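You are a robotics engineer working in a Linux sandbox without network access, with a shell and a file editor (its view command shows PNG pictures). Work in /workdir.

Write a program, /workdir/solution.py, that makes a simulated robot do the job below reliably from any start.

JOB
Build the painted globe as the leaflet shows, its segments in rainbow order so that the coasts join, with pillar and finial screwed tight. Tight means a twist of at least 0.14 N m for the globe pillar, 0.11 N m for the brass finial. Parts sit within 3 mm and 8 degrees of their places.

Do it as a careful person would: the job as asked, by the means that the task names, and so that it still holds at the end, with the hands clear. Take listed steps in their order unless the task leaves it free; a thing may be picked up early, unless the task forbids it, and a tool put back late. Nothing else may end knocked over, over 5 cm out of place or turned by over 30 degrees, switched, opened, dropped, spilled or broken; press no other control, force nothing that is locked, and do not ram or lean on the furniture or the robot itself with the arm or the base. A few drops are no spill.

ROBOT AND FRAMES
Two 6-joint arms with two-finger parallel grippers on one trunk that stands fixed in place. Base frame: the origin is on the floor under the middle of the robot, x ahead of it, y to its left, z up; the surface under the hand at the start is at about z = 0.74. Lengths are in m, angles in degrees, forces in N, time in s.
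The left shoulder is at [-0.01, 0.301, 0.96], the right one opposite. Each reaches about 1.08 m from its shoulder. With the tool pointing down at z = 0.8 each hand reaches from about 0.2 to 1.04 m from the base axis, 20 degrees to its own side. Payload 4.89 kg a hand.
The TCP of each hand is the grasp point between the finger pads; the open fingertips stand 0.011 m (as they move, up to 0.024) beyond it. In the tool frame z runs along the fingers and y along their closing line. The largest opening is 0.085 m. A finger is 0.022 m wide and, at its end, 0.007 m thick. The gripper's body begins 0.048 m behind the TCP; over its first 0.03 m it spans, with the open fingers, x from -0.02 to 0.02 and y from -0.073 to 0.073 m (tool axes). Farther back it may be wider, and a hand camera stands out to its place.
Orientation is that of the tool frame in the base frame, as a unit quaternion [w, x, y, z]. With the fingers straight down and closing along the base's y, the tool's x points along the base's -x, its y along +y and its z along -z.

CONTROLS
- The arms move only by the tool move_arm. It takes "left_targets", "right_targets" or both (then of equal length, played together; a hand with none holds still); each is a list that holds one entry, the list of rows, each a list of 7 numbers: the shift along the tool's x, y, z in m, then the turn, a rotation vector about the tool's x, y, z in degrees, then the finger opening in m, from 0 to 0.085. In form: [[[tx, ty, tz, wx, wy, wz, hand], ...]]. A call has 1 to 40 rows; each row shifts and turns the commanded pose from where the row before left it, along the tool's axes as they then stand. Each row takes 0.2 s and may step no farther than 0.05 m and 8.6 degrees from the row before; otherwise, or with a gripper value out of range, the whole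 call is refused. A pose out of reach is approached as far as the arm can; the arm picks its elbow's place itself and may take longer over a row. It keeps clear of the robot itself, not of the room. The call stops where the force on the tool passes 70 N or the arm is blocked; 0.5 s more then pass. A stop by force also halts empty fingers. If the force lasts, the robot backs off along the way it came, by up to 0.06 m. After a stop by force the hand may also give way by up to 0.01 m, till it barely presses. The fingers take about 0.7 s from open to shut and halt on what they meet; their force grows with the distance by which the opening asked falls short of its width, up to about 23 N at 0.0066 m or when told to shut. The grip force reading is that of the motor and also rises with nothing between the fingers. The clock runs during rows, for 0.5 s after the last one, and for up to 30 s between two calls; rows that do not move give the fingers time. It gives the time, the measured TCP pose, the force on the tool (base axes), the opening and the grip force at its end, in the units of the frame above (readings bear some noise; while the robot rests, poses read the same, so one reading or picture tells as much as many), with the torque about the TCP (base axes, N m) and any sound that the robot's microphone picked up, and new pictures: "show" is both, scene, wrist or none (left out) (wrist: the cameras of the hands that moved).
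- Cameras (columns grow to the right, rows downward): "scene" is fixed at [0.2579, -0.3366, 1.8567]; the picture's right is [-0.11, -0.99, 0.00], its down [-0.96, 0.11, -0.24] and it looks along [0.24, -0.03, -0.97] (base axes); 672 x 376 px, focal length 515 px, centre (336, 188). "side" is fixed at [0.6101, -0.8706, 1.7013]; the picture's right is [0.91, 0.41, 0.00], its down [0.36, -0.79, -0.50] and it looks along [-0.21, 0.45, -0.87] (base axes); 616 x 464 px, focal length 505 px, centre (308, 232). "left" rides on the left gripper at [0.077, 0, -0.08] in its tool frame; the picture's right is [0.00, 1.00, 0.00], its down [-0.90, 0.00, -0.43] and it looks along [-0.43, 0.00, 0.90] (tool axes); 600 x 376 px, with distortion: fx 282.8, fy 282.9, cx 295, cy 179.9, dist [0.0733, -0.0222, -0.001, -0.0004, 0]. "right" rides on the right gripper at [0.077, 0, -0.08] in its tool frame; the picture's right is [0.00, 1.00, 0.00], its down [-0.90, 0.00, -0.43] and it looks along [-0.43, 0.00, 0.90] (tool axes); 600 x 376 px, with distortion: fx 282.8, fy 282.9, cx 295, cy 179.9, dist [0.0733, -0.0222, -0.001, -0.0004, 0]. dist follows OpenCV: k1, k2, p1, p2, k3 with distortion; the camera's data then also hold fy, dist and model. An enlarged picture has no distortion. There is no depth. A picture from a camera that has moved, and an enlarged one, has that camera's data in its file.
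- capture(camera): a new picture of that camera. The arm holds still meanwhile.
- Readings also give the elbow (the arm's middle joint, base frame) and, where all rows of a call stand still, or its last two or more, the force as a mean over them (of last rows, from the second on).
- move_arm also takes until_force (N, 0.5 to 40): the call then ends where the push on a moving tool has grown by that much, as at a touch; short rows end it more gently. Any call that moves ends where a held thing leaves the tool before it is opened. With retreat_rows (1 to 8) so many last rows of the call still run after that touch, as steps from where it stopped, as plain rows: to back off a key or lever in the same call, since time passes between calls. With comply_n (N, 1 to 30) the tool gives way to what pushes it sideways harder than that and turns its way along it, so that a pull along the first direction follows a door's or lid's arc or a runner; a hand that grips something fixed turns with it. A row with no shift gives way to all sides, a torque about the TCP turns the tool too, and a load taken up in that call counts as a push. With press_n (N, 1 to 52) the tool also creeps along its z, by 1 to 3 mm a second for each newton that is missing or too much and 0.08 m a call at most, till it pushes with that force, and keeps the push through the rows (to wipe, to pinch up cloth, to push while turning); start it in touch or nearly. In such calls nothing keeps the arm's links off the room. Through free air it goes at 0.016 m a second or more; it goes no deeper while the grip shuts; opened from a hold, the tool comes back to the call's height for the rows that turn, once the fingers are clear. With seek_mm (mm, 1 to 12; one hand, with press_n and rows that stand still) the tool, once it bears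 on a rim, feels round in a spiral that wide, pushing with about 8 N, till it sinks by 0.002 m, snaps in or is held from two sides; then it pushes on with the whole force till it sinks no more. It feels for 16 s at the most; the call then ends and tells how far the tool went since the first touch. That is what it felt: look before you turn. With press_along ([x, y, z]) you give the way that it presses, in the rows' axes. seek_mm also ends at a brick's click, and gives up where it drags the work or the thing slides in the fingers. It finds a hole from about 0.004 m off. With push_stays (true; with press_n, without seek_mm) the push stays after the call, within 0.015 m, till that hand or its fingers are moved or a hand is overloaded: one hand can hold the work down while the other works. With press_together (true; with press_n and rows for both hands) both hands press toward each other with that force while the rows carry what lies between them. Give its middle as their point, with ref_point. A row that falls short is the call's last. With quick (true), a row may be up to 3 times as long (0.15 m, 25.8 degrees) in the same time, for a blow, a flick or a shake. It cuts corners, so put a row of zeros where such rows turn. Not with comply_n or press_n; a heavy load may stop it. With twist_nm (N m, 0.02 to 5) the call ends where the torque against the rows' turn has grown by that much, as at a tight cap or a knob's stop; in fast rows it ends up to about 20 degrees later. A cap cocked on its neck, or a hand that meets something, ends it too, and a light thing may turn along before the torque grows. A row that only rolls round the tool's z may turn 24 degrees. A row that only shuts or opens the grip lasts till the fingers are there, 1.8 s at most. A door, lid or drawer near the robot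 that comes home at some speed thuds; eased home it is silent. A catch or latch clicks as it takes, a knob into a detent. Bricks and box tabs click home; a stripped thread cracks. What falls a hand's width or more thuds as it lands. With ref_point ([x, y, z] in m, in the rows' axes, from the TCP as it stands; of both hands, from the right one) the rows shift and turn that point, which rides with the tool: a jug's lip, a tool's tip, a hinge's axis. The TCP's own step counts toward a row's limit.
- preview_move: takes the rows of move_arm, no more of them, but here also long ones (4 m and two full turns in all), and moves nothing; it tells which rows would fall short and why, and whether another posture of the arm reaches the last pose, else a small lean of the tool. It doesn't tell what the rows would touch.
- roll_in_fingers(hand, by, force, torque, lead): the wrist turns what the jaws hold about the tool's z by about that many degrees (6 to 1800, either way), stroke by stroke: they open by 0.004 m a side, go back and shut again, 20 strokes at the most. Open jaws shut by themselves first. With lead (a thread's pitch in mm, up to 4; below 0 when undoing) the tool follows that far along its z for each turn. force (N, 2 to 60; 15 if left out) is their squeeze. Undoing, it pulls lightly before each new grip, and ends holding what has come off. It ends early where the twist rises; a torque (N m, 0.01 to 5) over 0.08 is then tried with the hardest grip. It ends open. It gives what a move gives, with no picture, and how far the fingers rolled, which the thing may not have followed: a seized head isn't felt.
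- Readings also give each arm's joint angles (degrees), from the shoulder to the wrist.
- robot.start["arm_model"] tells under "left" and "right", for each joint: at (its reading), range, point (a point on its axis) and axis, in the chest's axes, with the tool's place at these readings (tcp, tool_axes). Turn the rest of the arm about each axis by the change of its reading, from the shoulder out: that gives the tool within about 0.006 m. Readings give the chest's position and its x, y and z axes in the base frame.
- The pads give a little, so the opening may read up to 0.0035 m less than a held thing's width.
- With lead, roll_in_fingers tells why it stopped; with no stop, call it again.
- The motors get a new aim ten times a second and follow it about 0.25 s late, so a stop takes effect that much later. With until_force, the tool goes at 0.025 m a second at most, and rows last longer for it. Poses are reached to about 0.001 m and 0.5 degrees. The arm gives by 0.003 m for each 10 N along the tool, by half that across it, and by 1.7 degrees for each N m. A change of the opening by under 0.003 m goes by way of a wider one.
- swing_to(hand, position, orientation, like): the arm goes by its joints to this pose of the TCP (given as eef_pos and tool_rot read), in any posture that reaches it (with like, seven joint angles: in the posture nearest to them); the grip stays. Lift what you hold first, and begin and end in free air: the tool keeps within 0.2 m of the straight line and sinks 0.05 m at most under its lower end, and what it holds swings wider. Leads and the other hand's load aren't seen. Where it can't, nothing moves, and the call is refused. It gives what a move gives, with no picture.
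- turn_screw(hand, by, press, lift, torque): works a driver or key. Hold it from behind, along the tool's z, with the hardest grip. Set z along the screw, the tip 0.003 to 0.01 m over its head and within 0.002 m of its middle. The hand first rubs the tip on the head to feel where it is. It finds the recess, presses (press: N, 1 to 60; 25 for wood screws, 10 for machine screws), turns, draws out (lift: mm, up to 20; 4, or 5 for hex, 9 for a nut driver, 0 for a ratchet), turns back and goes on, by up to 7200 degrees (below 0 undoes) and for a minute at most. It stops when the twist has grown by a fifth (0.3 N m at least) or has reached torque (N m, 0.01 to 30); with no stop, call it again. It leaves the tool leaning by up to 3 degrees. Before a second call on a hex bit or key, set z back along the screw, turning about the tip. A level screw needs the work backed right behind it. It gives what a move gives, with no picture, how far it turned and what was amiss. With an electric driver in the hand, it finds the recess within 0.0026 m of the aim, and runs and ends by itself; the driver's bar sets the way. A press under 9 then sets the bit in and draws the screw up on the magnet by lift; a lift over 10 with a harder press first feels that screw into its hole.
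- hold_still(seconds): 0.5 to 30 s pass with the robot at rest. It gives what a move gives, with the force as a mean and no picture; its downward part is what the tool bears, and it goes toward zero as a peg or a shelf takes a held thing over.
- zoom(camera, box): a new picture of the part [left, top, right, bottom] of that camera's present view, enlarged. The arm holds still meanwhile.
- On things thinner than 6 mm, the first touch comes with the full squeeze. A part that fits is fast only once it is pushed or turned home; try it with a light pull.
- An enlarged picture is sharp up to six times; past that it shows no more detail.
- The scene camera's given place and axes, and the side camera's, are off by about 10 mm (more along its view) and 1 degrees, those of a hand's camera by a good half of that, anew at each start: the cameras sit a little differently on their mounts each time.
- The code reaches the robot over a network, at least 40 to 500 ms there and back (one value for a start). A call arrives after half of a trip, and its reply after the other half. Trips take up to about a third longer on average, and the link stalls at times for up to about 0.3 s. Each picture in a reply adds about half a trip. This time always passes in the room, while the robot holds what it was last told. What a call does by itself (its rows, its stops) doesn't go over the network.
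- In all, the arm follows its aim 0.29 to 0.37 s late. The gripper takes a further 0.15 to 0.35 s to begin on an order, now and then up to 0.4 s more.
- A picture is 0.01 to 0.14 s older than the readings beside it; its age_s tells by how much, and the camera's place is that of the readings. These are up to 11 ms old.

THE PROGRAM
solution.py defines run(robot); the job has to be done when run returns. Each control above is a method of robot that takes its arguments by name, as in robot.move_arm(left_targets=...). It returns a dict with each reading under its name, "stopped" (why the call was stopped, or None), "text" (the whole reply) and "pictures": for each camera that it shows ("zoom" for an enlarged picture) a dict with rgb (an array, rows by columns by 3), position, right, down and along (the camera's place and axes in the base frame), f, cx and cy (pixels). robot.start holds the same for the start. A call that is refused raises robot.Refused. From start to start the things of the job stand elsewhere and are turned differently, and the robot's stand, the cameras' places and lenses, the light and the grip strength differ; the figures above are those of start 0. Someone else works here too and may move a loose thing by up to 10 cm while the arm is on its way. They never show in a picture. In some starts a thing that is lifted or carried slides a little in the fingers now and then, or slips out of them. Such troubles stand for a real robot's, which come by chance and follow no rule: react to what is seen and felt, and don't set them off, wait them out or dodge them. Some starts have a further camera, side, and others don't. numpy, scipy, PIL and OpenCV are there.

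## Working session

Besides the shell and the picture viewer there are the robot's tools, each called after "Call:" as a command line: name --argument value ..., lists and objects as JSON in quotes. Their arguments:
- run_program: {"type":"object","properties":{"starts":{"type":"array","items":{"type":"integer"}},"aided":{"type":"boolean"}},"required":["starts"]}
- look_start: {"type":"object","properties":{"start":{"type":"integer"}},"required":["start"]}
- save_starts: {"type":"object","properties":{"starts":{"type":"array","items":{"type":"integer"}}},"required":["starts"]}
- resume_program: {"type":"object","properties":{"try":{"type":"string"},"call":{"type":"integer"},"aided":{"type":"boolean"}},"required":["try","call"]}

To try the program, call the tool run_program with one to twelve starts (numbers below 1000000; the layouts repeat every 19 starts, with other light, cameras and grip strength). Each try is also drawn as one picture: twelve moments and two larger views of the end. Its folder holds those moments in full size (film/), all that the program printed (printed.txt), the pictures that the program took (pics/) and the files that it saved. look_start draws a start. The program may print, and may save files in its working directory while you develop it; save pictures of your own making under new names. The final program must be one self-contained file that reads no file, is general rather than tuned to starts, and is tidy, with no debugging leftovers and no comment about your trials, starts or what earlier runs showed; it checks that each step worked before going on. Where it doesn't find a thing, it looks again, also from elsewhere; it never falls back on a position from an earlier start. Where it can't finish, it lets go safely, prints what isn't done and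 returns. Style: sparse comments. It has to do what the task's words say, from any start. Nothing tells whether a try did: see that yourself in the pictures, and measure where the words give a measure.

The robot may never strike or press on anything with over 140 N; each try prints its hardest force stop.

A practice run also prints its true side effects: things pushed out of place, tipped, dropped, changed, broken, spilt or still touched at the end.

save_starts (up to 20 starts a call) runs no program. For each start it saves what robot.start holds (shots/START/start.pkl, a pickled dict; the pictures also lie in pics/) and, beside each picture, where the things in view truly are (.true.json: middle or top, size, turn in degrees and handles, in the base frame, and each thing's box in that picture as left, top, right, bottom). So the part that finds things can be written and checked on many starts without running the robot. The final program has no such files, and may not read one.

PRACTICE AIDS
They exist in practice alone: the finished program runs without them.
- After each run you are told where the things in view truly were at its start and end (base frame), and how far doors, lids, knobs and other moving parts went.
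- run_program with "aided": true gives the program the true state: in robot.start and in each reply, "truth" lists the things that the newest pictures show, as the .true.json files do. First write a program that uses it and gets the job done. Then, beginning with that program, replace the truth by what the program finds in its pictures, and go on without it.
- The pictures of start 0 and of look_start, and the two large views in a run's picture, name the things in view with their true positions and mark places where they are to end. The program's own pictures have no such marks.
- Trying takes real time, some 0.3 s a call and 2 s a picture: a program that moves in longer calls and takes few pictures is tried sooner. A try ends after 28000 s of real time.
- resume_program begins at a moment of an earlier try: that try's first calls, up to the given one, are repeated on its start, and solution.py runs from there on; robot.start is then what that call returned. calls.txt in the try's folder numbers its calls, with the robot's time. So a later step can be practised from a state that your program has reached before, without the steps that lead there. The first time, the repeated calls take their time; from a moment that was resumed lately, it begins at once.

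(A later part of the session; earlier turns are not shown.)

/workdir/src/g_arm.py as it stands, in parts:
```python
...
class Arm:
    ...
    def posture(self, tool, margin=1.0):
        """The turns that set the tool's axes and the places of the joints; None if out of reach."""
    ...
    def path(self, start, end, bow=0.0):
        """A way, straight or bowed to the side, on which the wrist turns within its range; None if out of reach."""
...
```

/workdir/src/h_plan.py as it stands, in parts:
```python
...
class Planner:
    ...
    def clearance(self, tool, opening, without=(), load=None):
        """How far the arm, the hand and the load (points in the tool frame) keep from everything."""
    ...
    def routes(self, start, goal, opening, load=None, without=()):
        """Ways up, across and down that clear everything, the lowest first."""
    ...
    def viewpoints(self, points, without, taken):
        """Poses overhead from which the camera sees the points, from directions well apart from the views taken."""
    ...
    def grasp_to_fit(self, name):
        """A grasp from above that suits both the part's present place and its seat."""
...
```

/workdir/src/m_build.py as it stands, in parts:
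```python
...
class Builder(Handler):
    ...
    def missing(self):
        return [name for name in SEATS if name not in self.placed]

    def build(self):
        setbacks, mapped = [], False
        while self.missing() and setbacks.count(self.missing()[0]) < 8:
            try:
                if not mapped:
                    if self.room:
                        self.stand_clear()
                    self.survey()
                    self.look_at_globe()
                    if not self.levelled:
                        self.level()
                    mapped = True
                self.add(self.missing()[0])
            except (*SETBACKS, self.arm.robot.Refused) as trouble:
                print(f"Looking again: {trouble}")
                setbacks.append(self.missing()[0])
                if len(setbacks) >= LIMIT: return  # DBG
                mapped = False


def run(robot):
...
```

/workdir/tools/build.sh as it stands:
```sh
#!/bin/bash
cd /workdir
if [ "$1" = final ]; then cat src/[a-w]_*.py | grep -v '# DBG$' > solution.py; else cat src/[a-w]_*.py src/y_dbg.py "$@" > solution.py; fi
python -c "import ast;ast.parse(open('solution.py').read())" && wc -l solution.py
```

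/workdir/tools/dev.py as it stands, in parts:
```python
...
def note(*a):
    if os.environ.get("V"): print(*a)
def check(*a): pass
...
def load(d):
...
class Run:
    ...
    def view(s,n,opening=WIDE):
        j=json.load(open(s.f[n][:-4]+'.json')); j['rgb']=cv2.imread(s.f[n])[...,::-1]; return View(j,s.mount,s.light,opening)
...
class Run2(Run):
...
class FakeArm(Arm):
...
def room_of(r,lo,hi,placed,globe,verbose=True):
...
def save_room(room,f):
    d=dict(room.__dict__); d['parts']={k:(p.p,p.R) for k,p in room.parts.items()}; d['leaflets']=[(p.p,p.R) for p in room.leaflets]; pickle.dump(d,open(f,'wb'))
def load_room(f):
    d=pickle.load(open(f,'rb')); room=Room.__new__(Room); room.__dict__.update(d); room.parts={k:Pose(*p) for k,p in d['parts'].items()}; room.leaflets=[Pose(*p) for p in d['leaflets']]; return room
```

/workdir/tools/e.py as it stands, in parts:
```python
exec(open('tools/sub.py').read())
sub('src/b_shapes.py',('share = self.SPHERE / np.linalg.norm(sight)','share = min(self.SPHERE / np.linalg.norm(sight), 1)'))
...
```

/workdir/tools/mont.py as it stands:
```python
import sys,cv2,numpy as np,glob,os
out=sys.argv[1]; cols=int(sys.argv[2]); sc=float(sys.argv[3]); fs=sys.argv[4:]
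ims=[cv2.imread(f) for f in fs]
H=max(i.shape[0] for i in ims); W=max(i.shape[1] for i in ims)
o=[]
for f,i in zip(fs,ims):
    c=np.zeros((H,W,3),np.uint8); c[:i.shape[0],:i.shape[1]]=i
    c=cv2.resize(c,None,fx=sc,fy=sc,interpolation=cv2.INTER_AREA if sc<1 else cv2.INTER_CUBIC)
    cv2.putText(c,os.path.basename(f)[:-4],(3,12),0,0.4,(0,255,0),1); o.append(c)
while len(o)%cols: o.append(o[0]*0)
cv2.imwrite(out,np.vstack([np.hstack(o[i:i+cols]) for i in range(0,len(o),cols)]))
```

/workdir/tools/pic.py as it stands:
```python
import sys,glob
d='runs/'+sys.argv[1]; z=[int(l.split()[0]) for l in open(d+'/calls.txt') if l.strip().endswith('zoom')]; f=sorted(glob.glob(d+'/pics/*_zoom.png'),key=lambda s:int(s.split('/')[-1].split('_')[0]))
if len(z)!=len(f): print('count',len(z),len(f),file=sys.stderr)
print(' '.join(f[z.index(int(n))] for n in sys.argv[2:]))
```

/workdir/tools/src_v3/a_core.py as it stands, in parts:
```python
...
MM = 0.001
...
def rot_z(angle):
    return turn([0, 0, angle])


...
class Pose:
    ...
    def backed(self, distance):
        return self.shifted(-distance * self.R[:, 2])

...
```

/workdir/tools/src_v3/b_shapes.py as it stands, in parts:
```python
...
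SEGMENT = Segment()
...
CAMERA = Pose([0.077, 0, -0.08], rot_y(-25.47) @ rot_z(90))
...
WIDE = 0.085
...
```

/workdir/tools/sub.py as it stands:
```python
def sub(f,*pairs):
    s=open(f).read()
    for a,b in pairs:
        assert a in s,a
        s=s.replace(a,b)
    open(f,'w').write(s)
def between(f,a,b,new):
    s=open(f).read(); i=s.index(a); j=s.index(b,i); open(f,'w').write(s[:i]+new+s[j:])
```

View /tmp/m158.png

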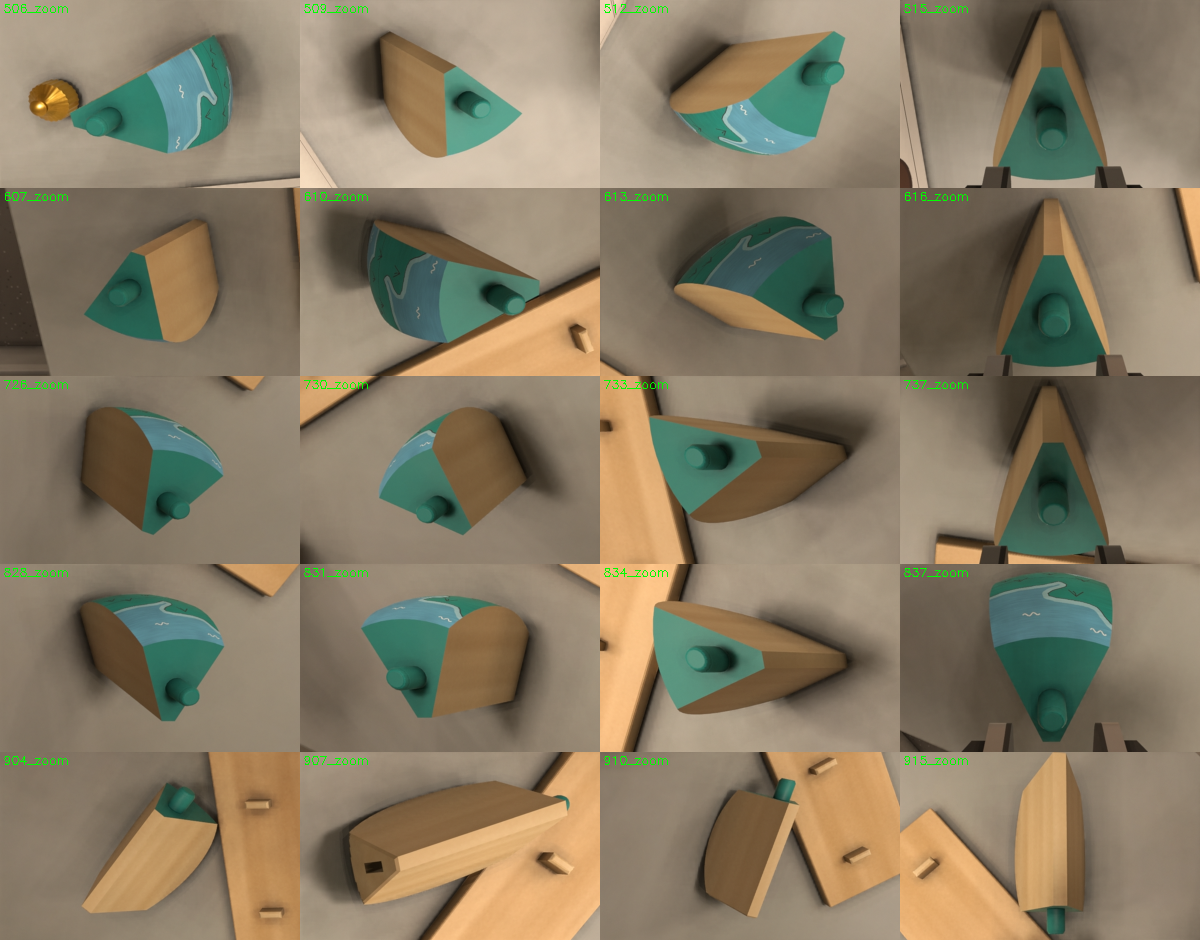

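```bash
cd /workdir && cat > /tmp/ends.py <<'E'
import numpy as np
# foot, south, 8 segments, north, pillar, finial: x y z turn (reported true end places)
D={
153:"507 -233 757 -9;507 -233 855 -172;483 -265 874 -127;512 -272 874 -82;539 -257 874 -37;547 -228 874 8;531 -202 874 53;502 -194 874 98;475 -209 874 142;468 -239 874 -172;507 -233 931 0;507 -233 862 0;507 -233 967 0",
154:"497 -247 757 -96;498 -247 855 -94;468 -273 874 -140;495 -286 874 -95;524 -277 874 -50;538 -250 874 -5;528 -221 874 41;501 -208 874 87;471 -217 874 131;458 -244 874 176;498 -247 931 0;497 -247 862 0;497 -247 967 0",
155:"589 -358 757 91;588 -358 855 -100;556 -381 874 -145;581 -397 874 -100;611 -391 874 -55;628 -366 874 -11;621 -336 874 35;596 -319 874 80;566 -326 874 125;549 -351 874 169;588 -358 931 0;589 -358 862 0;589 -358 967 0",
156:"499 -249 757 0;499 -249 855 92;472 -277 874 -133;501 -288 874 -88;528 -276 874 -43;539 -248 874 2;527 -220 874 47;498 -209 874 92;471 -222 874 137;460 -250 874 -178;499 -249 931 0;499 -249 862 0;499 -249 967 0",
157:"497 -350 757 0;497 -349 855 -91;468 -378 874 -136;496 -389 874 -91;524 -378 874 -46;536 -350 874 -1;525 -322 874 44;497 -310 874 89;469 -321 874 134;457 -349 874 179;497 -350 931 0;497 -350 862 0;497 -350 967 0",
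158:"533 -297 757 0;533 -297 855 -8;501 -320 874 -142;527 -336 874 -98;557 -328 874 -53;572 -302 874 -8;565 -273 874 37;538 -257 874 82;509 -265 874 127;493 -291 874 172;533 -297 931 0;533 -297 862 0;533 -297 967 0",
159:"559 -248 757 0;560 -248 855 -87;533 -277 874 -131;562 -288 874 -87;589 -275 874 -42;599 -246 874 3;587 -218 874 48;558 -208 874 93;531 -221 874 138;520 -250 874 -177;560 -248 931 0;559 -248 862 0;559 -248 967 0",
160:"497 -350 757 0;498 -350 855 -91;469 -377 874 -136;497 -389 874 -90;525 -378 874 -46;537 -351 874 -1;526 -322 874 45;498 -310 874 89;470 -321 874 134;458 -349 874 179;498 -350 931 0;497 -350 862 0;497 -350 967 0",
161:"577 -286 757 0;577 -287 855 -8;545 -311 874 -143;571 -326 874 -98;600 -319 874 -53;616 -292 874 -7;608 -263 874 38;583 -247 874 82;553 -255 874 127;537 -281 874 172;577 -287 931 0;577 -286 862 0;577 -286 967 0",
162:"497 -250 757 0;497 -250 855 -92;468 -277 874 -137;496 -289 874 -91;524 -279 874 -47;536 -251 874 -2;526 -223 874 43;499 -210 874 88;470 -221 874 133;457 -248 874 178;497 -250 931 0;497 -250 862 0;497 -250 967 0",
163:"455 -261 757 0;455 -261 855 -89;428 -289 874 -134;455 -300 874 -89;483 -289 874 -44;495 -260 874 1;483 -232 874 46;454 -221 874 90;427 -233 874 136;415 -262 874 -179;455 -261 931 0;455 -261 862 0;455 -261 967 0",
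164:"548 -350 757 0;548 -350 855 -91;520 -377 874 -136;547 -390 874 -91;575 -379 874 -46;588 -351 874 -1;577 -323 874 44;549 -310 874 89;521 -321 874 134;509 -349 874 179;548 -350 931 0;548 -350 862 0;548 -350 967 0"}
for s,t in D.items():
    A=np.array([r.split() for r in t.split(';')],float); so=A[1]; seg=A[2:10]
    k=round((seg[0,3]-so[3])/45); a=so[3]+45*(k+np.arange(8))
    want=so[:2]+39.6*np.c_[np.cos(np.radians(a)),np.sin(np.radians(a))]
    print(s,'segment off mm %.1f'%np.linalg.norm(seg[:,:2]-want,axis=1).max(),'deg %.0f'%np.abs((seg[:,3]-a+180)%360-180).max(),
      'axis off mm %.1f'%np.linalg.norm(A[[1,10,11,12],:2]-A[0,:2],axis=1).max(),'z off',np.abs(A[1:,2]-740-np.r_[62+53,[134]*8,169+21.5,122,226]).max())
E
python /tmp/ends.py; cat runs/042_start154/printed.txt; python tools/mont.py /tmp/ends.png 4 0.5 $(for d in runs/042_start*; do ls $d/film/11_*; done)
```

```text
153 segment off mm 0.9 deg 1 axis off mm 0.0 z off 1.0
154 segment off mm 1.0 deg 1 axis off mm 1.0 z off 1.0
155 segment off mm 1.5 deg 1 axis off mm 1.0 z off 1.0
156 segment off mm 1.0 deg 0 axis off mm 0.0 z off 1.0
157 segment off mm 1.6 deg 0 axis off mm 1.0 z off 1.0
158 segment off mm 0.9 deg 1 axis off mm 0.0 z off 1.0
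159 segment off mm 0.8 deg 1 axis off mm 1.0 z off 1.0
160 segment off mm 0.8 deg 1 axis off mm 1.0 z off 1.0
161 segment off mm 0.9 deg 1 axis off mm 1.0 z off 1.0
162 segment off mm 0.7 deg 1 axis off mm 0.0 z off 1.0
163 segment off mm 0.9 deg 1 axis off mm 0.0 z off 1.0
164 segment off mm 0.7 deg 0 axis off mm 0.0 z off 1.0
The pillar holds a twist of 0.18 N m.
Looking again: green has been moved
Looking again: green is not where it was
Looking again: green is not where it was
The finial holds a twist of 0.20 N m.
The globe is built.
```

View /tmp/ends.png

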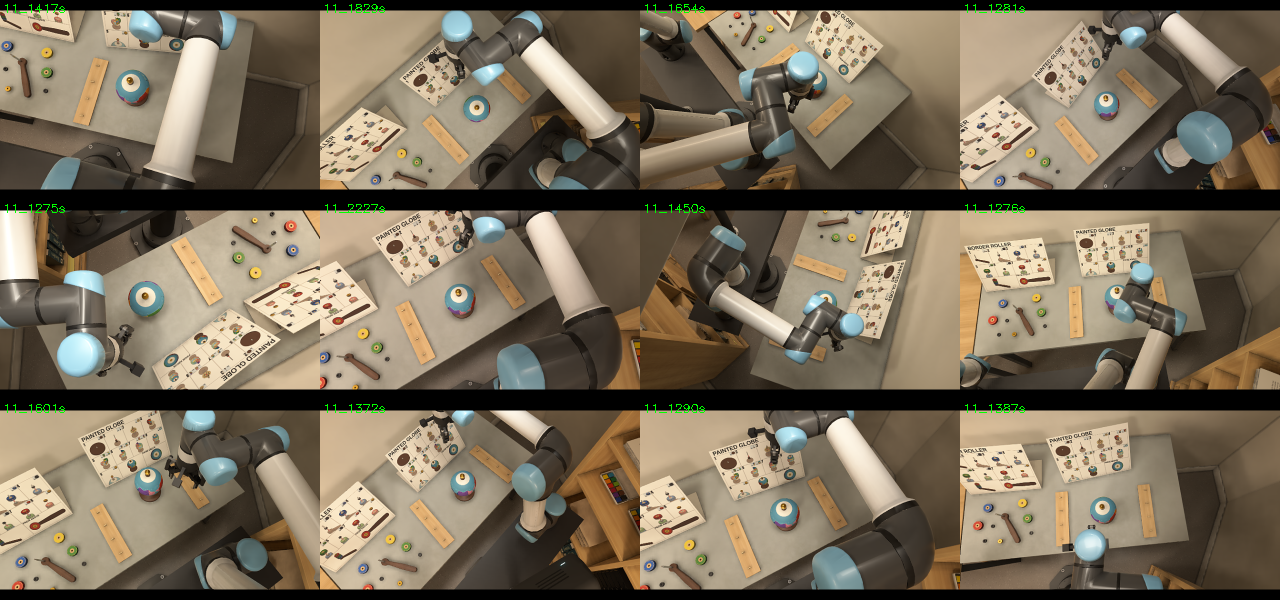

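View /workdir/runs/042_start154/film.png

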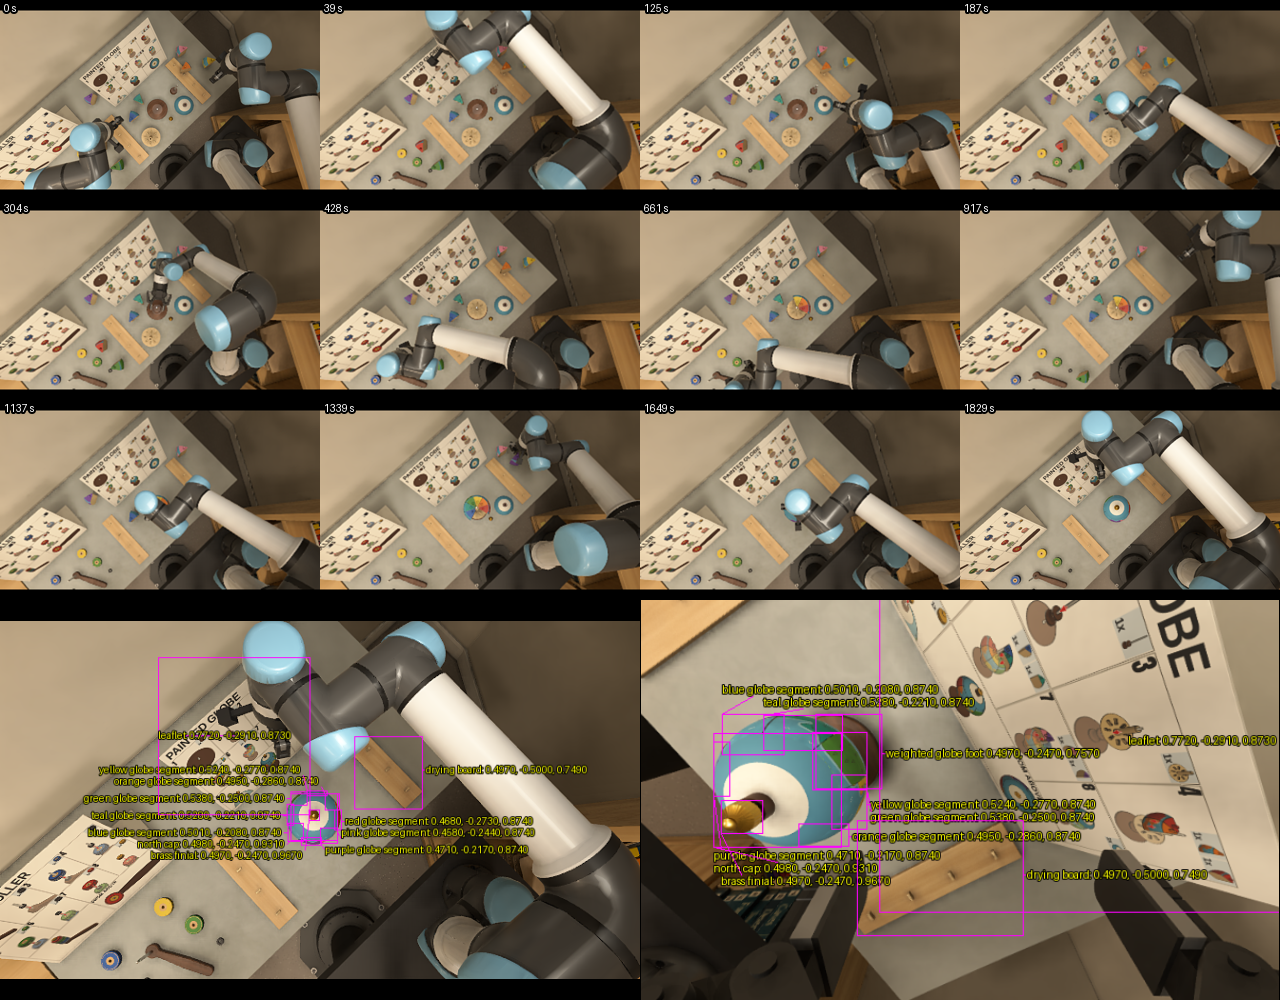

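```bash
cd /workdir && awk '$2>640 && $2<1130' runs/042_start154/calls.txt | awk '{printf "%s:%s:%s ", $1,$2,substr($4,1,1)}'; echo
python - <<'E'
import subprocess,json
d='runs/042_start154'
z=[(int(l.split()[0]),float(l.split()[1])) for l in open(d+'/calls.txt') if l.strip().endswith('zoom')]
sel=[n for n,t in z if 645<t<1125]
fs=subprocess.check_output(['python','tools/pic.py','042_start154',*map(str,sel)]).decode().split()
k=[(n,f) for n,f in zip(sel,fs) if json.load(open(f[:-4]+'.json'))['f']>330]
print([(n,f.split('/')[-1][:3]) for n,f in k])
subprocess.run(['python','tools/mont.py','/tmp/m154.png','6','0.36',*[f for n,f in k]])
E
```

```text
314:640.1:z 315:641.2:p 316:645.7:m 317:646.1:z 318:647.5:p 319:652.9:m 320:653.3:z 321:654.0:p 322:661.3:m 323:661.8:z 324:662.4:p 325:665.6:m 326:672.6:m 327:673.0:z 328:675.5:m 329:675.8:z 330:678.2:m 331:678.5:z 332:681.4:m 333:681.8:z 334:684.3:m 335:684.7:z 336:686.9:m 337:687.2:z 338:690.8:m 339:691.3:z 340:693.6:m 341:694.0:z 342:697.0:m 343:697.4:z 344:700.4:m 345:700.8:z 346:703.6:m 347:703.9:z 348:706.9:m 349:707.3:z 350:712.3:m 351:712.6:z 352:715.2:m 353:715.7:z 354:718.7:m 355:719.1:z 356:722.6:m 357:723.0:z 358:725.5:m 359:725.9:z 360:729.0:m 361:729.4:z 362:739.7:p 363:742.2:m 364:742.6:z 365:743.3:p 366:748.2:m 367:748.6:z 368:749.1:p 369:752.7:m 370:753.1:z 371:754.5:p 372:757.9:m 373:758.3:z 374:758.9:p 375:763.4:m 376:763.8:z 377:764.3:p 378:768.3:m 379:768.7:z 380:769.8:p 381:774.6:m 382:774.9:z 383:779.9:p 384:781.5:m 385:787.3:m 386:787.7:z 387:790.2:m 388:790.5:z 389:793.2:m 390:793.6:z 391:796.5:m 392:796.9:z 393:799.4:m 394:799.8:z 395:802.0:m 396:802.3:z 397:806.0:m 398:806.5:z 399:809.0:m 400:809.4:z 401:812.5:m 402:812.9:z 403:815.8:m 404:816.2:z 405:819.4:m 406:819.8:z 407:823.4:m 408:823.8:z 409:828.6:m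 410:829.0:z 411:831.7:m 412:832.1:z 413:835.2:m 414:835.6:z 415:838.9:m 416:839.3:z 417:842.3:m 418:842.7:z 419:845.6:m 420:846.0:z 421:854.5:p 422:857.9:m 423:858.2:z 424:860.1:p 425:863.8:m 426:864.2:z 427:867.3:p 428:872.0:m 429:872.4:z 430:873.0:p 431:878.2:m 432:878.7:z 433:879.2:p 434:882.8:m 435:883.2:z 436:884.5:p 437:887.9:m 438:888.2:z 439:888.8:p 440:893.4:m 441:893.8:z 442:894.3:p 443:898.2:m 444:898.6:z 445:899.7:p 446:904.5:m 447:904.9:z 448:909.6:p 449:911.2:m 450:917.0:m 451:917.4:z 452:919.9:m 453:920.3:z 454:923.0:m 455:923.4:z 456:926.2:m 457:926.5:z 458:929.1:m 459:929.5:z 460:931.7:m 461:932.2:z 462:936.0:m 463:936.3:z 464:939.1:m 465:939.4:z 466:942.4:m 467:942.9:z 468:946.0:m 469:946.4:z 470:949.8:m 471:950.1:z 472:954.7:m 473:955.0:z 474:960.9:m 475:961.2:z 476:964.3:m 477:964.8:z 478:968.1:m 479:968.4:z 480:972.0:m 481:972.3:z 482:975.5:m 483:975.8:z 484:978.7:m 485:979.1:z 486:988.6:p 487:991.4:m 488:991.8:z 489:992.3:p 490:997.1:m 491:997.4:z 492:998.0:p 493:1001.6:m 494:1001.9:z 495:1003.2:p 496:1006.5:m 497:1006.9:z 498:1007.5:p 499:1011.8:m 500:1012.2:z 501:1012.8:p 502:1016.1:m 503:1016.5:z 504:1017.6:p 505:1021.5:m 506:1021.9:z 507:1024.9:p 508:1029.6:m 509:1029.9:z 510:1031.6:p 511:1037.9:m 512:1038.3:z 513:1041.5:m 514:1043.1:m 515:1044.9:m 516:1045.3:p 517:1053.4:m 518:1055.4:m 519:1056.0:z 520:1056.5:z 521:1059.1:m 522:1061.3:m 523:1064.5:m 524:1066.3:m 525:1068.3:m 526:1070.1:m 527:1071.6:m 528:1072.0:p 529:1074.0:m 530:1074.5:p 531:1078.9:m 532:1079.2:z 533:1079.8:p 534:1084.1:m 535:1084.5:z 536:1085.1:p 537:1090.6:m 538:1091.0:z 539:1093.0:p 540:1095.8:m 541:1096.2:z 542:1096.7:p 543:1101.7:m 544:1102.0:z 545:1102.5:p 546:1107.3:m 547:1107.6:z 548:1108.3:p 549:1113.1:m 550:1113.5:z 551:1116.7:m 552:1118.5:m 553:1120.3:m 554:1120.6:p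 555:1125.1:m 556:1127.0:m 557:1127.4:z 558:1127.9:z 
[(317, '358'), (320, '361'), (323, '365'), (364, '408'), (367, '411'), (370, '414'), (373, '417'), (376, '420'), (379, '423'), (382, '426'), (423, '469'), (426, '472'), (429, '476'), (432, '479'), (435, '482'), (438, '485'), (441, '488'), (444, '491'), (447, '494'), (488, '537'), (491, '540'), (494, '543'), (497, '546'), (500, '549'), (503, '552'), (506, '556'), (509, '559'), (512, '562'), (519, '569'), (520, '570'), (532, '583'), (535, '586'), (538, '589'), (541, '592'), (544, '595'), (547, '598'), (550, '601')]
```

View /tmp/m154.png

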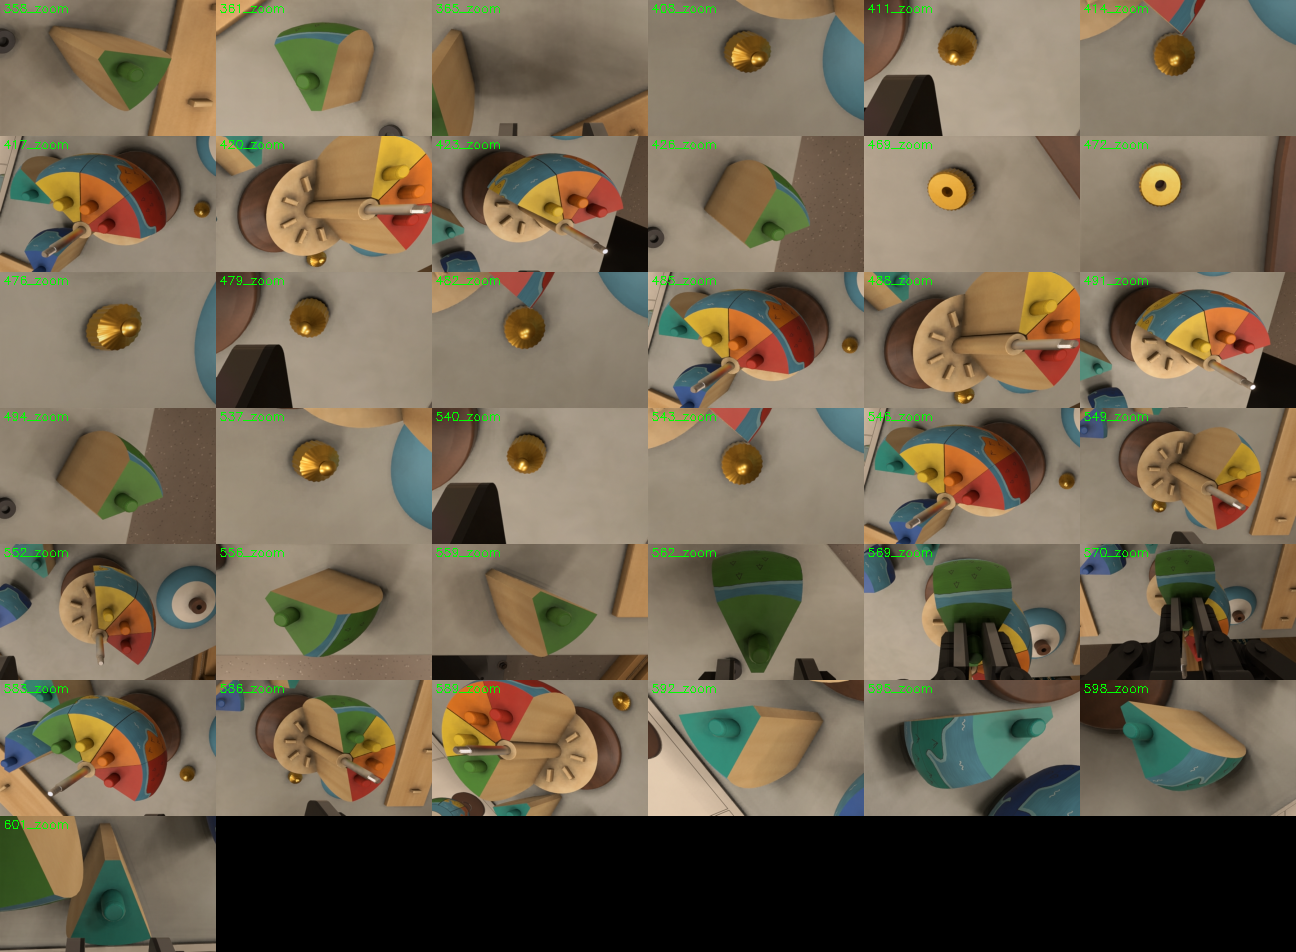

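```bash
cd /workdir && export OMP_NUM_THREADS=1 OPENBLAS_NUM_THREADS=1; cp -r src tools/src_v4; cat > /tmp/v154.py <<'E'
exec(open('tools/dev.py').read())
r=Run2('042_start154')
if not os.path.exists('/tmp/room154.pkl'):
    room,V=room_of(r,327,361,6,Pose([.4975,-.247,.74],rot_z(-140))); save_room(room,'/tmp/room154.pkl')
room=load_room('/tmp/room154.pkl')
arm=FakeArm(r.view(379).tool); plan=Planner(arm,room)
class V0:
    def __init__(s,t): s.pose=t@CAMERA
views=[]
for i,tool in enumerate(plan.viewpoints(room.parts['green'](SEGMENT.hull),['green'],views)):
    ok=next(plan.routes(arm.aim,tool,WIDE),None) is not None
    print(i,tool.p.round(3).tolist(),round(tool.yaw),'clear %.3f'%plan.clearance(tool,WIDE),ok)
    if ok: views.append(V0(tool)); arm.aim=tool
    if len(views)==3: break
E
python /tmp/v154.py; grep -n "def viewpoints" -A28 src/h_plan.py; grep -n "def close_ups" -A12 src/m_build.py
```

```text
north [([0.408, -0.38, 0.762], 0, 0.92)]
green [([0.357, 0.134, 0.79], 1, 0.85)]
teal [([0.604, -0.211, 0.79], 0, 0.79)]
blue [([0.559, -0.121, 0.79], 1, 0.8)]
purple [([0.794, -0.018, 0.79], 1, 0.75)]
pink [([0.648, -0.58, 0.79], 0, 0.76), ([0.638, -0.545, 0.789], 67, 0.24)]
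finial [([0.404, -0.268, 0.755], 0, 0.51), ([0.402, -0.272, 0.747], 123, 0.41)]
0 [0.519, -0.027, 1.052] -150 clear 0.028 True
1 [0.3, 0.353, 1.052] -150 clear -0.033 False
2 [0.195, 0.297, 1.052] -120 clear -0.103 False
3 [0.41, 0.314, 1.052] 150 clear 0.028 True
4 [0.166, 0.188, 1.052] -120 clear -0.101 False
5 [0.161, 0.088, 1.052] -90 clear -0.039 False
6 [0.243, 0.188, 1.052] -120 clear -0.038 False
7 [0.262, 0.117, 1.052] -120 clear 0.012 True
86:    def viewpoints(self, points, without, taken):
87-        """Poses overhead from which the camera sees the points, from directions well apart from the views taken."""
88-        target, options = (points.min(axis=0) + points.max(axis=0)) / 2, []
89-        z = max(self.room.table + self.OVERHEAD, points[:, 2].max() + 0.13)
90-        points = points[::len(points) // 30 + 1]
91-        for azimuth, lean in itertools.product(range(0, 360, 30), (32, 22, 10)):
92-            sight = rot_z(azimuth) @ rot_y(lean) @ UP
93-            eye = target + sight * (z - CAMERA.p[2] - target[2]) / sight[2]
94-            seen = np.mean(self.room.in_sight(eye, points) & unhidden(points, eye, self.room.bodies(*without)))
95-            for yaw in range(0, 360, 30):
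96-                tool = Pose(eye, tool_down(yaw, 6)) @ Pose(-CAMERA.p)
97-                q = (tool @ CAMERA).local(points)
98-                at, posture = LENS_CENTRE + FOCAL * q[:, :2] / q[:, 2:], self.arm.posture(tool)
99-                if posture and posture[0][0] > Arm.LEAST_SWING + 7 and self.arm.posture(tool.shifted(UP * 0.01)):
100-                    framed = np.mean(((at > 12) & (at < (585, 235))).all(axis=1))
101-                    options.append((tool, sight, posture[0][3], seen * framed))
102-
103-        def merit(option):
104-            tool, sight, roll, seen = option
105-            apart = min([np.linalg.norm(sight - unit(view.pose.p - target)) for view in taken] or [1.5 - sight[2]])
106-            return 2 * seen + apart - np.linalg.norm(tool.p - self.arm.aim.p) / 2 - abs(roll - self.arm.roll) / 800
107-
108-        while options:
109-            best = max(options, key=merit)[0]
110-            yield best
111-            options = [option for option in options if np.linalg.norm(option[0].p - best.p) > 0.05]
112-
113-    def grasp_to_fit(self, name):
114-        """A grasp from above that suits both the part's present place and its seat."""
47:    def close_ups(self, points, without):
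48-        self.arm.opening, views = WIDE, []
49-        for tool in itertools.islice(self.plan.viewpoints(points, without, views), 10):
50-            if self.travel(tool):
51-                views.append(self.arm.picture(points, 0.012))
52-            if len(views) == 3:
53-                break
54-        return views
55-
56-    def sweep(self, table):
57-        arm, views, poses = self.arm, [], []
58-        arm.opening = WIDE
59-        shift, swivel = [(0, 0), (0.03, 20), (0.015, -20)][self.sweeps % 3]
```

```bash
cd /workdir && export OMP_NUM_THREADS=1 OPENBLAS_NUM_THREADS=1; nproc; cat > /tmp/vgrid.py <<'E'
exec(open('tools/dev.py').read())
from multiprocessing import Pool
class FA(FakeArm):
    roll=property(lambda s:s.posture(s.aim,0)[0][3])
class V0:
    def __init__(s,t): s.pose=t@CAMERA
r=Run2('042_start154'); starts=[r.view(n).tool for n in (379,444,503,373)]
LIM=int(sys.argv[1])
def one(a):
    x,y=a; out=[]
    for st in starts:
        room=load_room('/tmp/room154.pkl'); g=room.parts['green']
        if x: room.parts['green']=Pose([x,y,.74],g.R)
        arm=FA(st); plan=Planner(arm,room); views=[]
        for i,tool in enumerate(itertools.islice(plan.viewpoints(room.parts['green'](SEGMENT.hull),['green'],views),LIM)):
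            if next(plan.routes(arm.aim,tool,WIDE),None): views.append(V0(tool)); arm.aim=tool
            if len(views)==3: break
        gr=plan.grasp_to_fit('green')
        way=gr and next(plan.routes(arm.aim,(room.parts['green']@gr.pose).backed(gr.hover),gr.opening),None)
        out.append(str(len(views))+('' if way else '!' if gr else '-'))
    return a,out
pts=[(0,0)]+[(x,y) for x in (.33,.38,.45,.55) for y in (.22,.16,.1,.02,-.3,-.6,-.7,-.77)]
with Pool(4) as p:
    for a,o in p.map(one,pts): print(a,' '.join(o))
E
time python /tmp/vgrid.py 10 > /tmp/old.txt
python - <<'E'
exec(open('tools/sub.py').read())
sub('src/h_plan.py',("""            best = max(options, key=merit)[0]
            yield best
            options = [option for option in options if np.linalg.norm(option[0].p - best.p) > 0.05]
""","""            options.sort(key=merit)
            while options and self.clearance(options[-1][0], WIDE) < 0.01:
                options.pop()
            for best, *_ in options[-1:]:
                yield best
                options = [option for option in options if np.linalg.norm(option[0].p - best.p) > 0.05]
"""))
E
time python /tmp/vgrid.py 10 > /tmp/new.txt; paste /tmp/old.txt /tmp/new.txt | column -t -s$'\t'
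```

```text
1
real	1m22.054s
user	2m28.301s
sys	0m0.341s

real	0m16.305s
user	0m29.931s
sys	0m0.366s
bash: column: command not found
```

```bash
cd /workdir && paste /tmp/old.txt /tmp/new.txt | expand -t 36; grep -n "def viewpoints" -A30 src/h_plan.py | tail -14
```

```text
(0, 0) 2 2 2 2                      (0, 0) 3 3 3 3
(0.33, 0.22) 2 2 2 2                (0.33, 0.22) 3 3 3 3
(0.33, 0.16) 2 2 1 1                (0.33, 0.16) 3 3 3 3
(0.33, 0.1) 3 3 2 2                 (0.33, 0.1) 3 3 3 3
(0.33, 0.02) 3 3 3 3                (0.33, 0.02) 3 3 3 3
(0.33, -0.3) 3- 3- 3- 3-            (0.33, -0.3) 3- 3- 3- 3-
(0.33, -0.6) 3 3 3 3                (0.33, -0.6) 3 3 3 3
(0.33, -0.7) 3- 3- 3- 3-            (0.33, -0.7) 3- 3- 3- 3-
(0.33, -0.77) 3- 3- 3- 3-           (0.33, -0.77) 3- 3- 3- 3-
(0.38, 0.22) 3 3 2 3                (0.38, 0.22) 3 3 3 3
(0.38, 0.16) 3 3 2 3                (0.38, 0.16) 3 3 3 3
(0.38, 0.1) 3 3 3 3                 (0.38, 0.1) 3 3 3 3
(0.38, 0.02) 3 3 3 3                (0.38, 0.02) 3 3 3 3
(0.38, -0.3) 3 3 3 3                (0.38, -0.3) 3 3 3 3
(0.38, -0.6) 3 3 3 3                (0.38, -0.6) 3 3 3 3
(0.38, -0.7) 3- 3- 3- 3-            (0.38, -0.7) 3- 3- 3- 3-
(0.38, -0.77) 3- 3- 3- 3-           (0.38, -0.77) 3- 3- 3- 3-
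(0.45, 0.22) 3 3 3 3                (0.45, 0.22) 3 3 3 3
(0.45, 0.16) 3 3 3 3                (0.45, 0.16) 3 3 3 3
(0.45, 0.1) 3 3 3 3                 (0.45, 0.1) 3 3 3 3
(0.45, 0.02) 3 3 3 3                (0.45, 0.02) 3 3 3 3
(0.45, -0.3) 3- 3- 3- 3-            (0.45, -0.3) 3- 3- 3- 3-
(0.45, -0.6) 3 3 3 3                (0.45, -0.6) 3 3 3 3
(0.45, -0.7) 3 3 3 3                (0.45, -0.7) 3 3 3 3
(0.45, -0.77) 3 3 3 3               (0.45, -0.77) 3 3 3 3
(0.55, 0.22) 3 3 3 3                (0.55, 0.22) 3 3 3 3
(0.55, 0.16) 3 3 3 3                (0.55, 0.16) 3 3 3 3
(0.55, 0.1) 3 3 3 3                 (0.55, 0.1) 3 3 3 3
(0.55, 0.02) 3 3 3 3                (0.55, 0.02) 3 3 3 3
(0.55, -0.3) 3- 3- 3- 3-            (0.55, -0.3) 3- 3- 3- 3-
(0.55, -0.6) 3 3 3 3                (0.55, -0.6) 3 3 3 3
(0.55, -0.7) 3 3 3 3                (0.55, -0.7) 3 3 3 3
(0.55, -0.77) 3 3 3 3               (0.55, -0.77) 3 3 3 3
103-        def merit(option):
104-            tool, sight, roll, seen = option
105-            apart = min([np.linalg.norm(sight - unit(view.pose.p - target)) for view in taken] or [1.5 - sight[2]])
106-            return 2 * seen + apart - np.linalg.norm(tool.p - self.arm.aim.p) / 2 - abs(roll - self.arm.roll) / 800
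107-
108-        while options:
109-            options.sort(key=merit)
110-            while options and self.clearance(options[-1][0], WIDE) < 0.01:
111-                options.pop()
112-            for best, *_ in options[-1:]:
113-                yield best
114-                options = [option for option in options if np.linalg.norm(option[0].p - best.p) > 0.05]
115-
116-    def grasp_to_fit(self, name):
```

```bash
cd /workdir && export OMP_NUM_THREADS=1 OPENBLAS_NUM_THREADS=1; python - <<'E'
exec(open('tools/sub.py').read())
sub('src/h_plan.py',("""        while options:
            options.sort(key=merit)
            while options and self.clearance(options[-1][0], WIDE) < 0.01:
                options.pop()
            for best, *_ in options[-1:]:
                yield best
                options = [option for option in options if np.linalg.norm(option[0].p - best.p) > 0.05]
""","""        def best_free():
            ranked = (option[0] for option in sorted(options, key=merit, reverse=True))
            return next((tool for tool in ranked if self.clearance(tool, WIDE) > 8 * MM), None)

        while best := best_free():
            yield best
            options = [option for option in options if np.linalg.norm(option[0].p - best.p) > 0.05]
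"""))
sub('src/m_build.py',("setbacks.count(self.missing()[0]) < 8","setbacks.count(self.missing()[0]) < 12"))
E
sed -i 's/^pts=.*/pts=[(0,0)]+[(x,y) for x in (.33,.4,.65,.75,.85,.93) for y in (.22,.14,0,-.15,-.3,-.5,-.7)]/' /tmp/vgrid.py; python /tmp/vgrid.py 10 | tr '\n' ';'; echo
grep -n -B8 -A3 "missed red" runs/041_start152/log.txt | cut -c1-220; grep -h "Looking" runs/041_*/printed.txt | sort | uniq -c
```

```text
(0, 0) 3 3 3 3;(0.33, 0.22) 3 3 3 3;(0.33, 0.14) 3 3 3 3;(0.33, 0) 3 3 3 3;(0.33, -0.15) 3- 3- 3- 3-;(0.33, -0.3) 3- 3- 3- 3-;(0.33, -0.5) 3 3 3 3;(0.33, -0.7) 3- 3- 3- 3-;(0.4, 0.22) 3 3 3 3;(0.4, 0.14) 3 3 3 3;(0.4, 0) 3 3 3 3;(0.4, -0.15) 3 3 3 3;(0.4, -0.3) 3 3 3 3;(0.4, -0.5) 3 3 3 3;(0.4, -0.7) 3 3 3 3;(0.65, 0.22) 3 3 3 3;(0.65, 0.14) 3 3 3 3;(0.65, 0) 3 3 3 3;(0.65, -0.15) 3 3 3 3;(0.65, -0.3) 3 3 3 3;(0.65, -0.5) 3 3 3 3;(0.65, -0.7) 3 3 3 3;(0.75, 0.22) 3- 3- 3- 3-;(0.75, 0.14) 3- 3- 3- 3-;(0.75, 0) 3 3 3 3;(0.75, -0.15) 3- 3- 3- 3-;(0.75, -0.3) 3- 3- 3- 3-;(0.75, -0.5) 3- 3- 3- 3-;(0.75, -0.7) 3 3 3 3;(0.85, 0.22) 3- 3- 3- 3-;(0.85, 0.14) 3- 3- 3- 3-;(0.85, 0) 3- 3- 3- 3-;(0.85, -0.15) 3- 3- 3- 3-;(0.85, -0.3) 3- 3- 3- 3-;(0.85, -0.5) 3- 3- 3- 3-;(0.85, -0.7) 3 3 3 3;(0.93, 0.22) 3- 3- 3- 3-;(0.93, 0.14) 3- 3- 3- 3-;(0.93, 0) 3- 3- 3- 3-;(0.93, -0.15) 3- 3- 3- 3-;(0.93, -0.3) 3- 3- 3- 3-;(0.93, -0.5) 3- 3- 3- 3-;(0.93, -0.7) 3- 3- 3- 3-;
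58-[207 361s] inspect south [-0.16 -0.12 -0.4 ] [-0.02 -0.02  8.91] 0.97
59-[216 375s] locate red 3 0.64 [755.01  -1.55 780.71] 92.5
60-[218 386s] drag red 20 0.05250910954887446 [-0.06 -0.01  0.  ]
61-[220 391s]   pinch 0.0519 13.9
62-[232 412s] locate red 3 0.72 [696.   -14.7  780.76] 92.5
63-[233 412s] shift red tool tilt 20 22 [ 0.71 -0.45  0.78] 90 [  23.93   -7.21  -18.79 -141.81] [-18.12  21.98   3.68 -18.23]
64-[237 426s] hover red [-0.02 -0.1   0.48] 0.89 lean 110 contact 0.007 0.0248
65-[239 430s] grip 0.0 [-0.4 -0.6 -0.1] [-0.07  0.42  0.05]
66:Looking again: the fingers missed red
67-[279 487s] leaflet 736 7 0.91 [ 810.66 -302.89] 11.6
68-[279 487s] leaflet 361 8 0.91 [792.   281.48] -0.2
69-[279 487s] survey 18 1802 [ -1.67  -0.58 -23.88] [-0.06  0.55 -0.06]
      1 Looking again: finial slipped out of the fingers
      2 Looking again: green slipped out of the fingers
      1 Looking again: north slipped out of the fingers
      1 Looking again: orange slipped out of the fingers
      2 Looking again: purple slipped out of the fingers
      1 Looking again: south slipped out of the fingers
      1 Looking again: the fingers missed red
      1 Looking again: the foot's stud is not where it was seen
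      1 Looking again: yellow slipped out of the fingers
```

```bash
cd /workdir && bash tools/build.sh final; cp solution.py tools/final_v5.txt; diff tools/final_v4.txt solution.py; python -c "import solution; print(solution.run)"; grep -c "note(\|check(\|DBG\|open(\|imwrite\|truth" solution.py
```

```text
1878 solution.py
1055,1056c1055,1059
<         while options:
<             best = max(options, key=merit)[0]
---
>         def best_free():
>             ranked = (option[0] for option in sorted(options, key=merit, reverse=True))
>             return next((tool for tool in ranked if self.clearance(tool, WIDE) > 8 * MM), None)
> 
>         while best := best_free():
1847c1850
<         while self.missing() and setbacks.count(self.missing()[0]) < 8:
---
>         while self.missing() and setbacks.count(self.missing()[0]) < 12:
<function run at 0x7fd46e728180>
0
```

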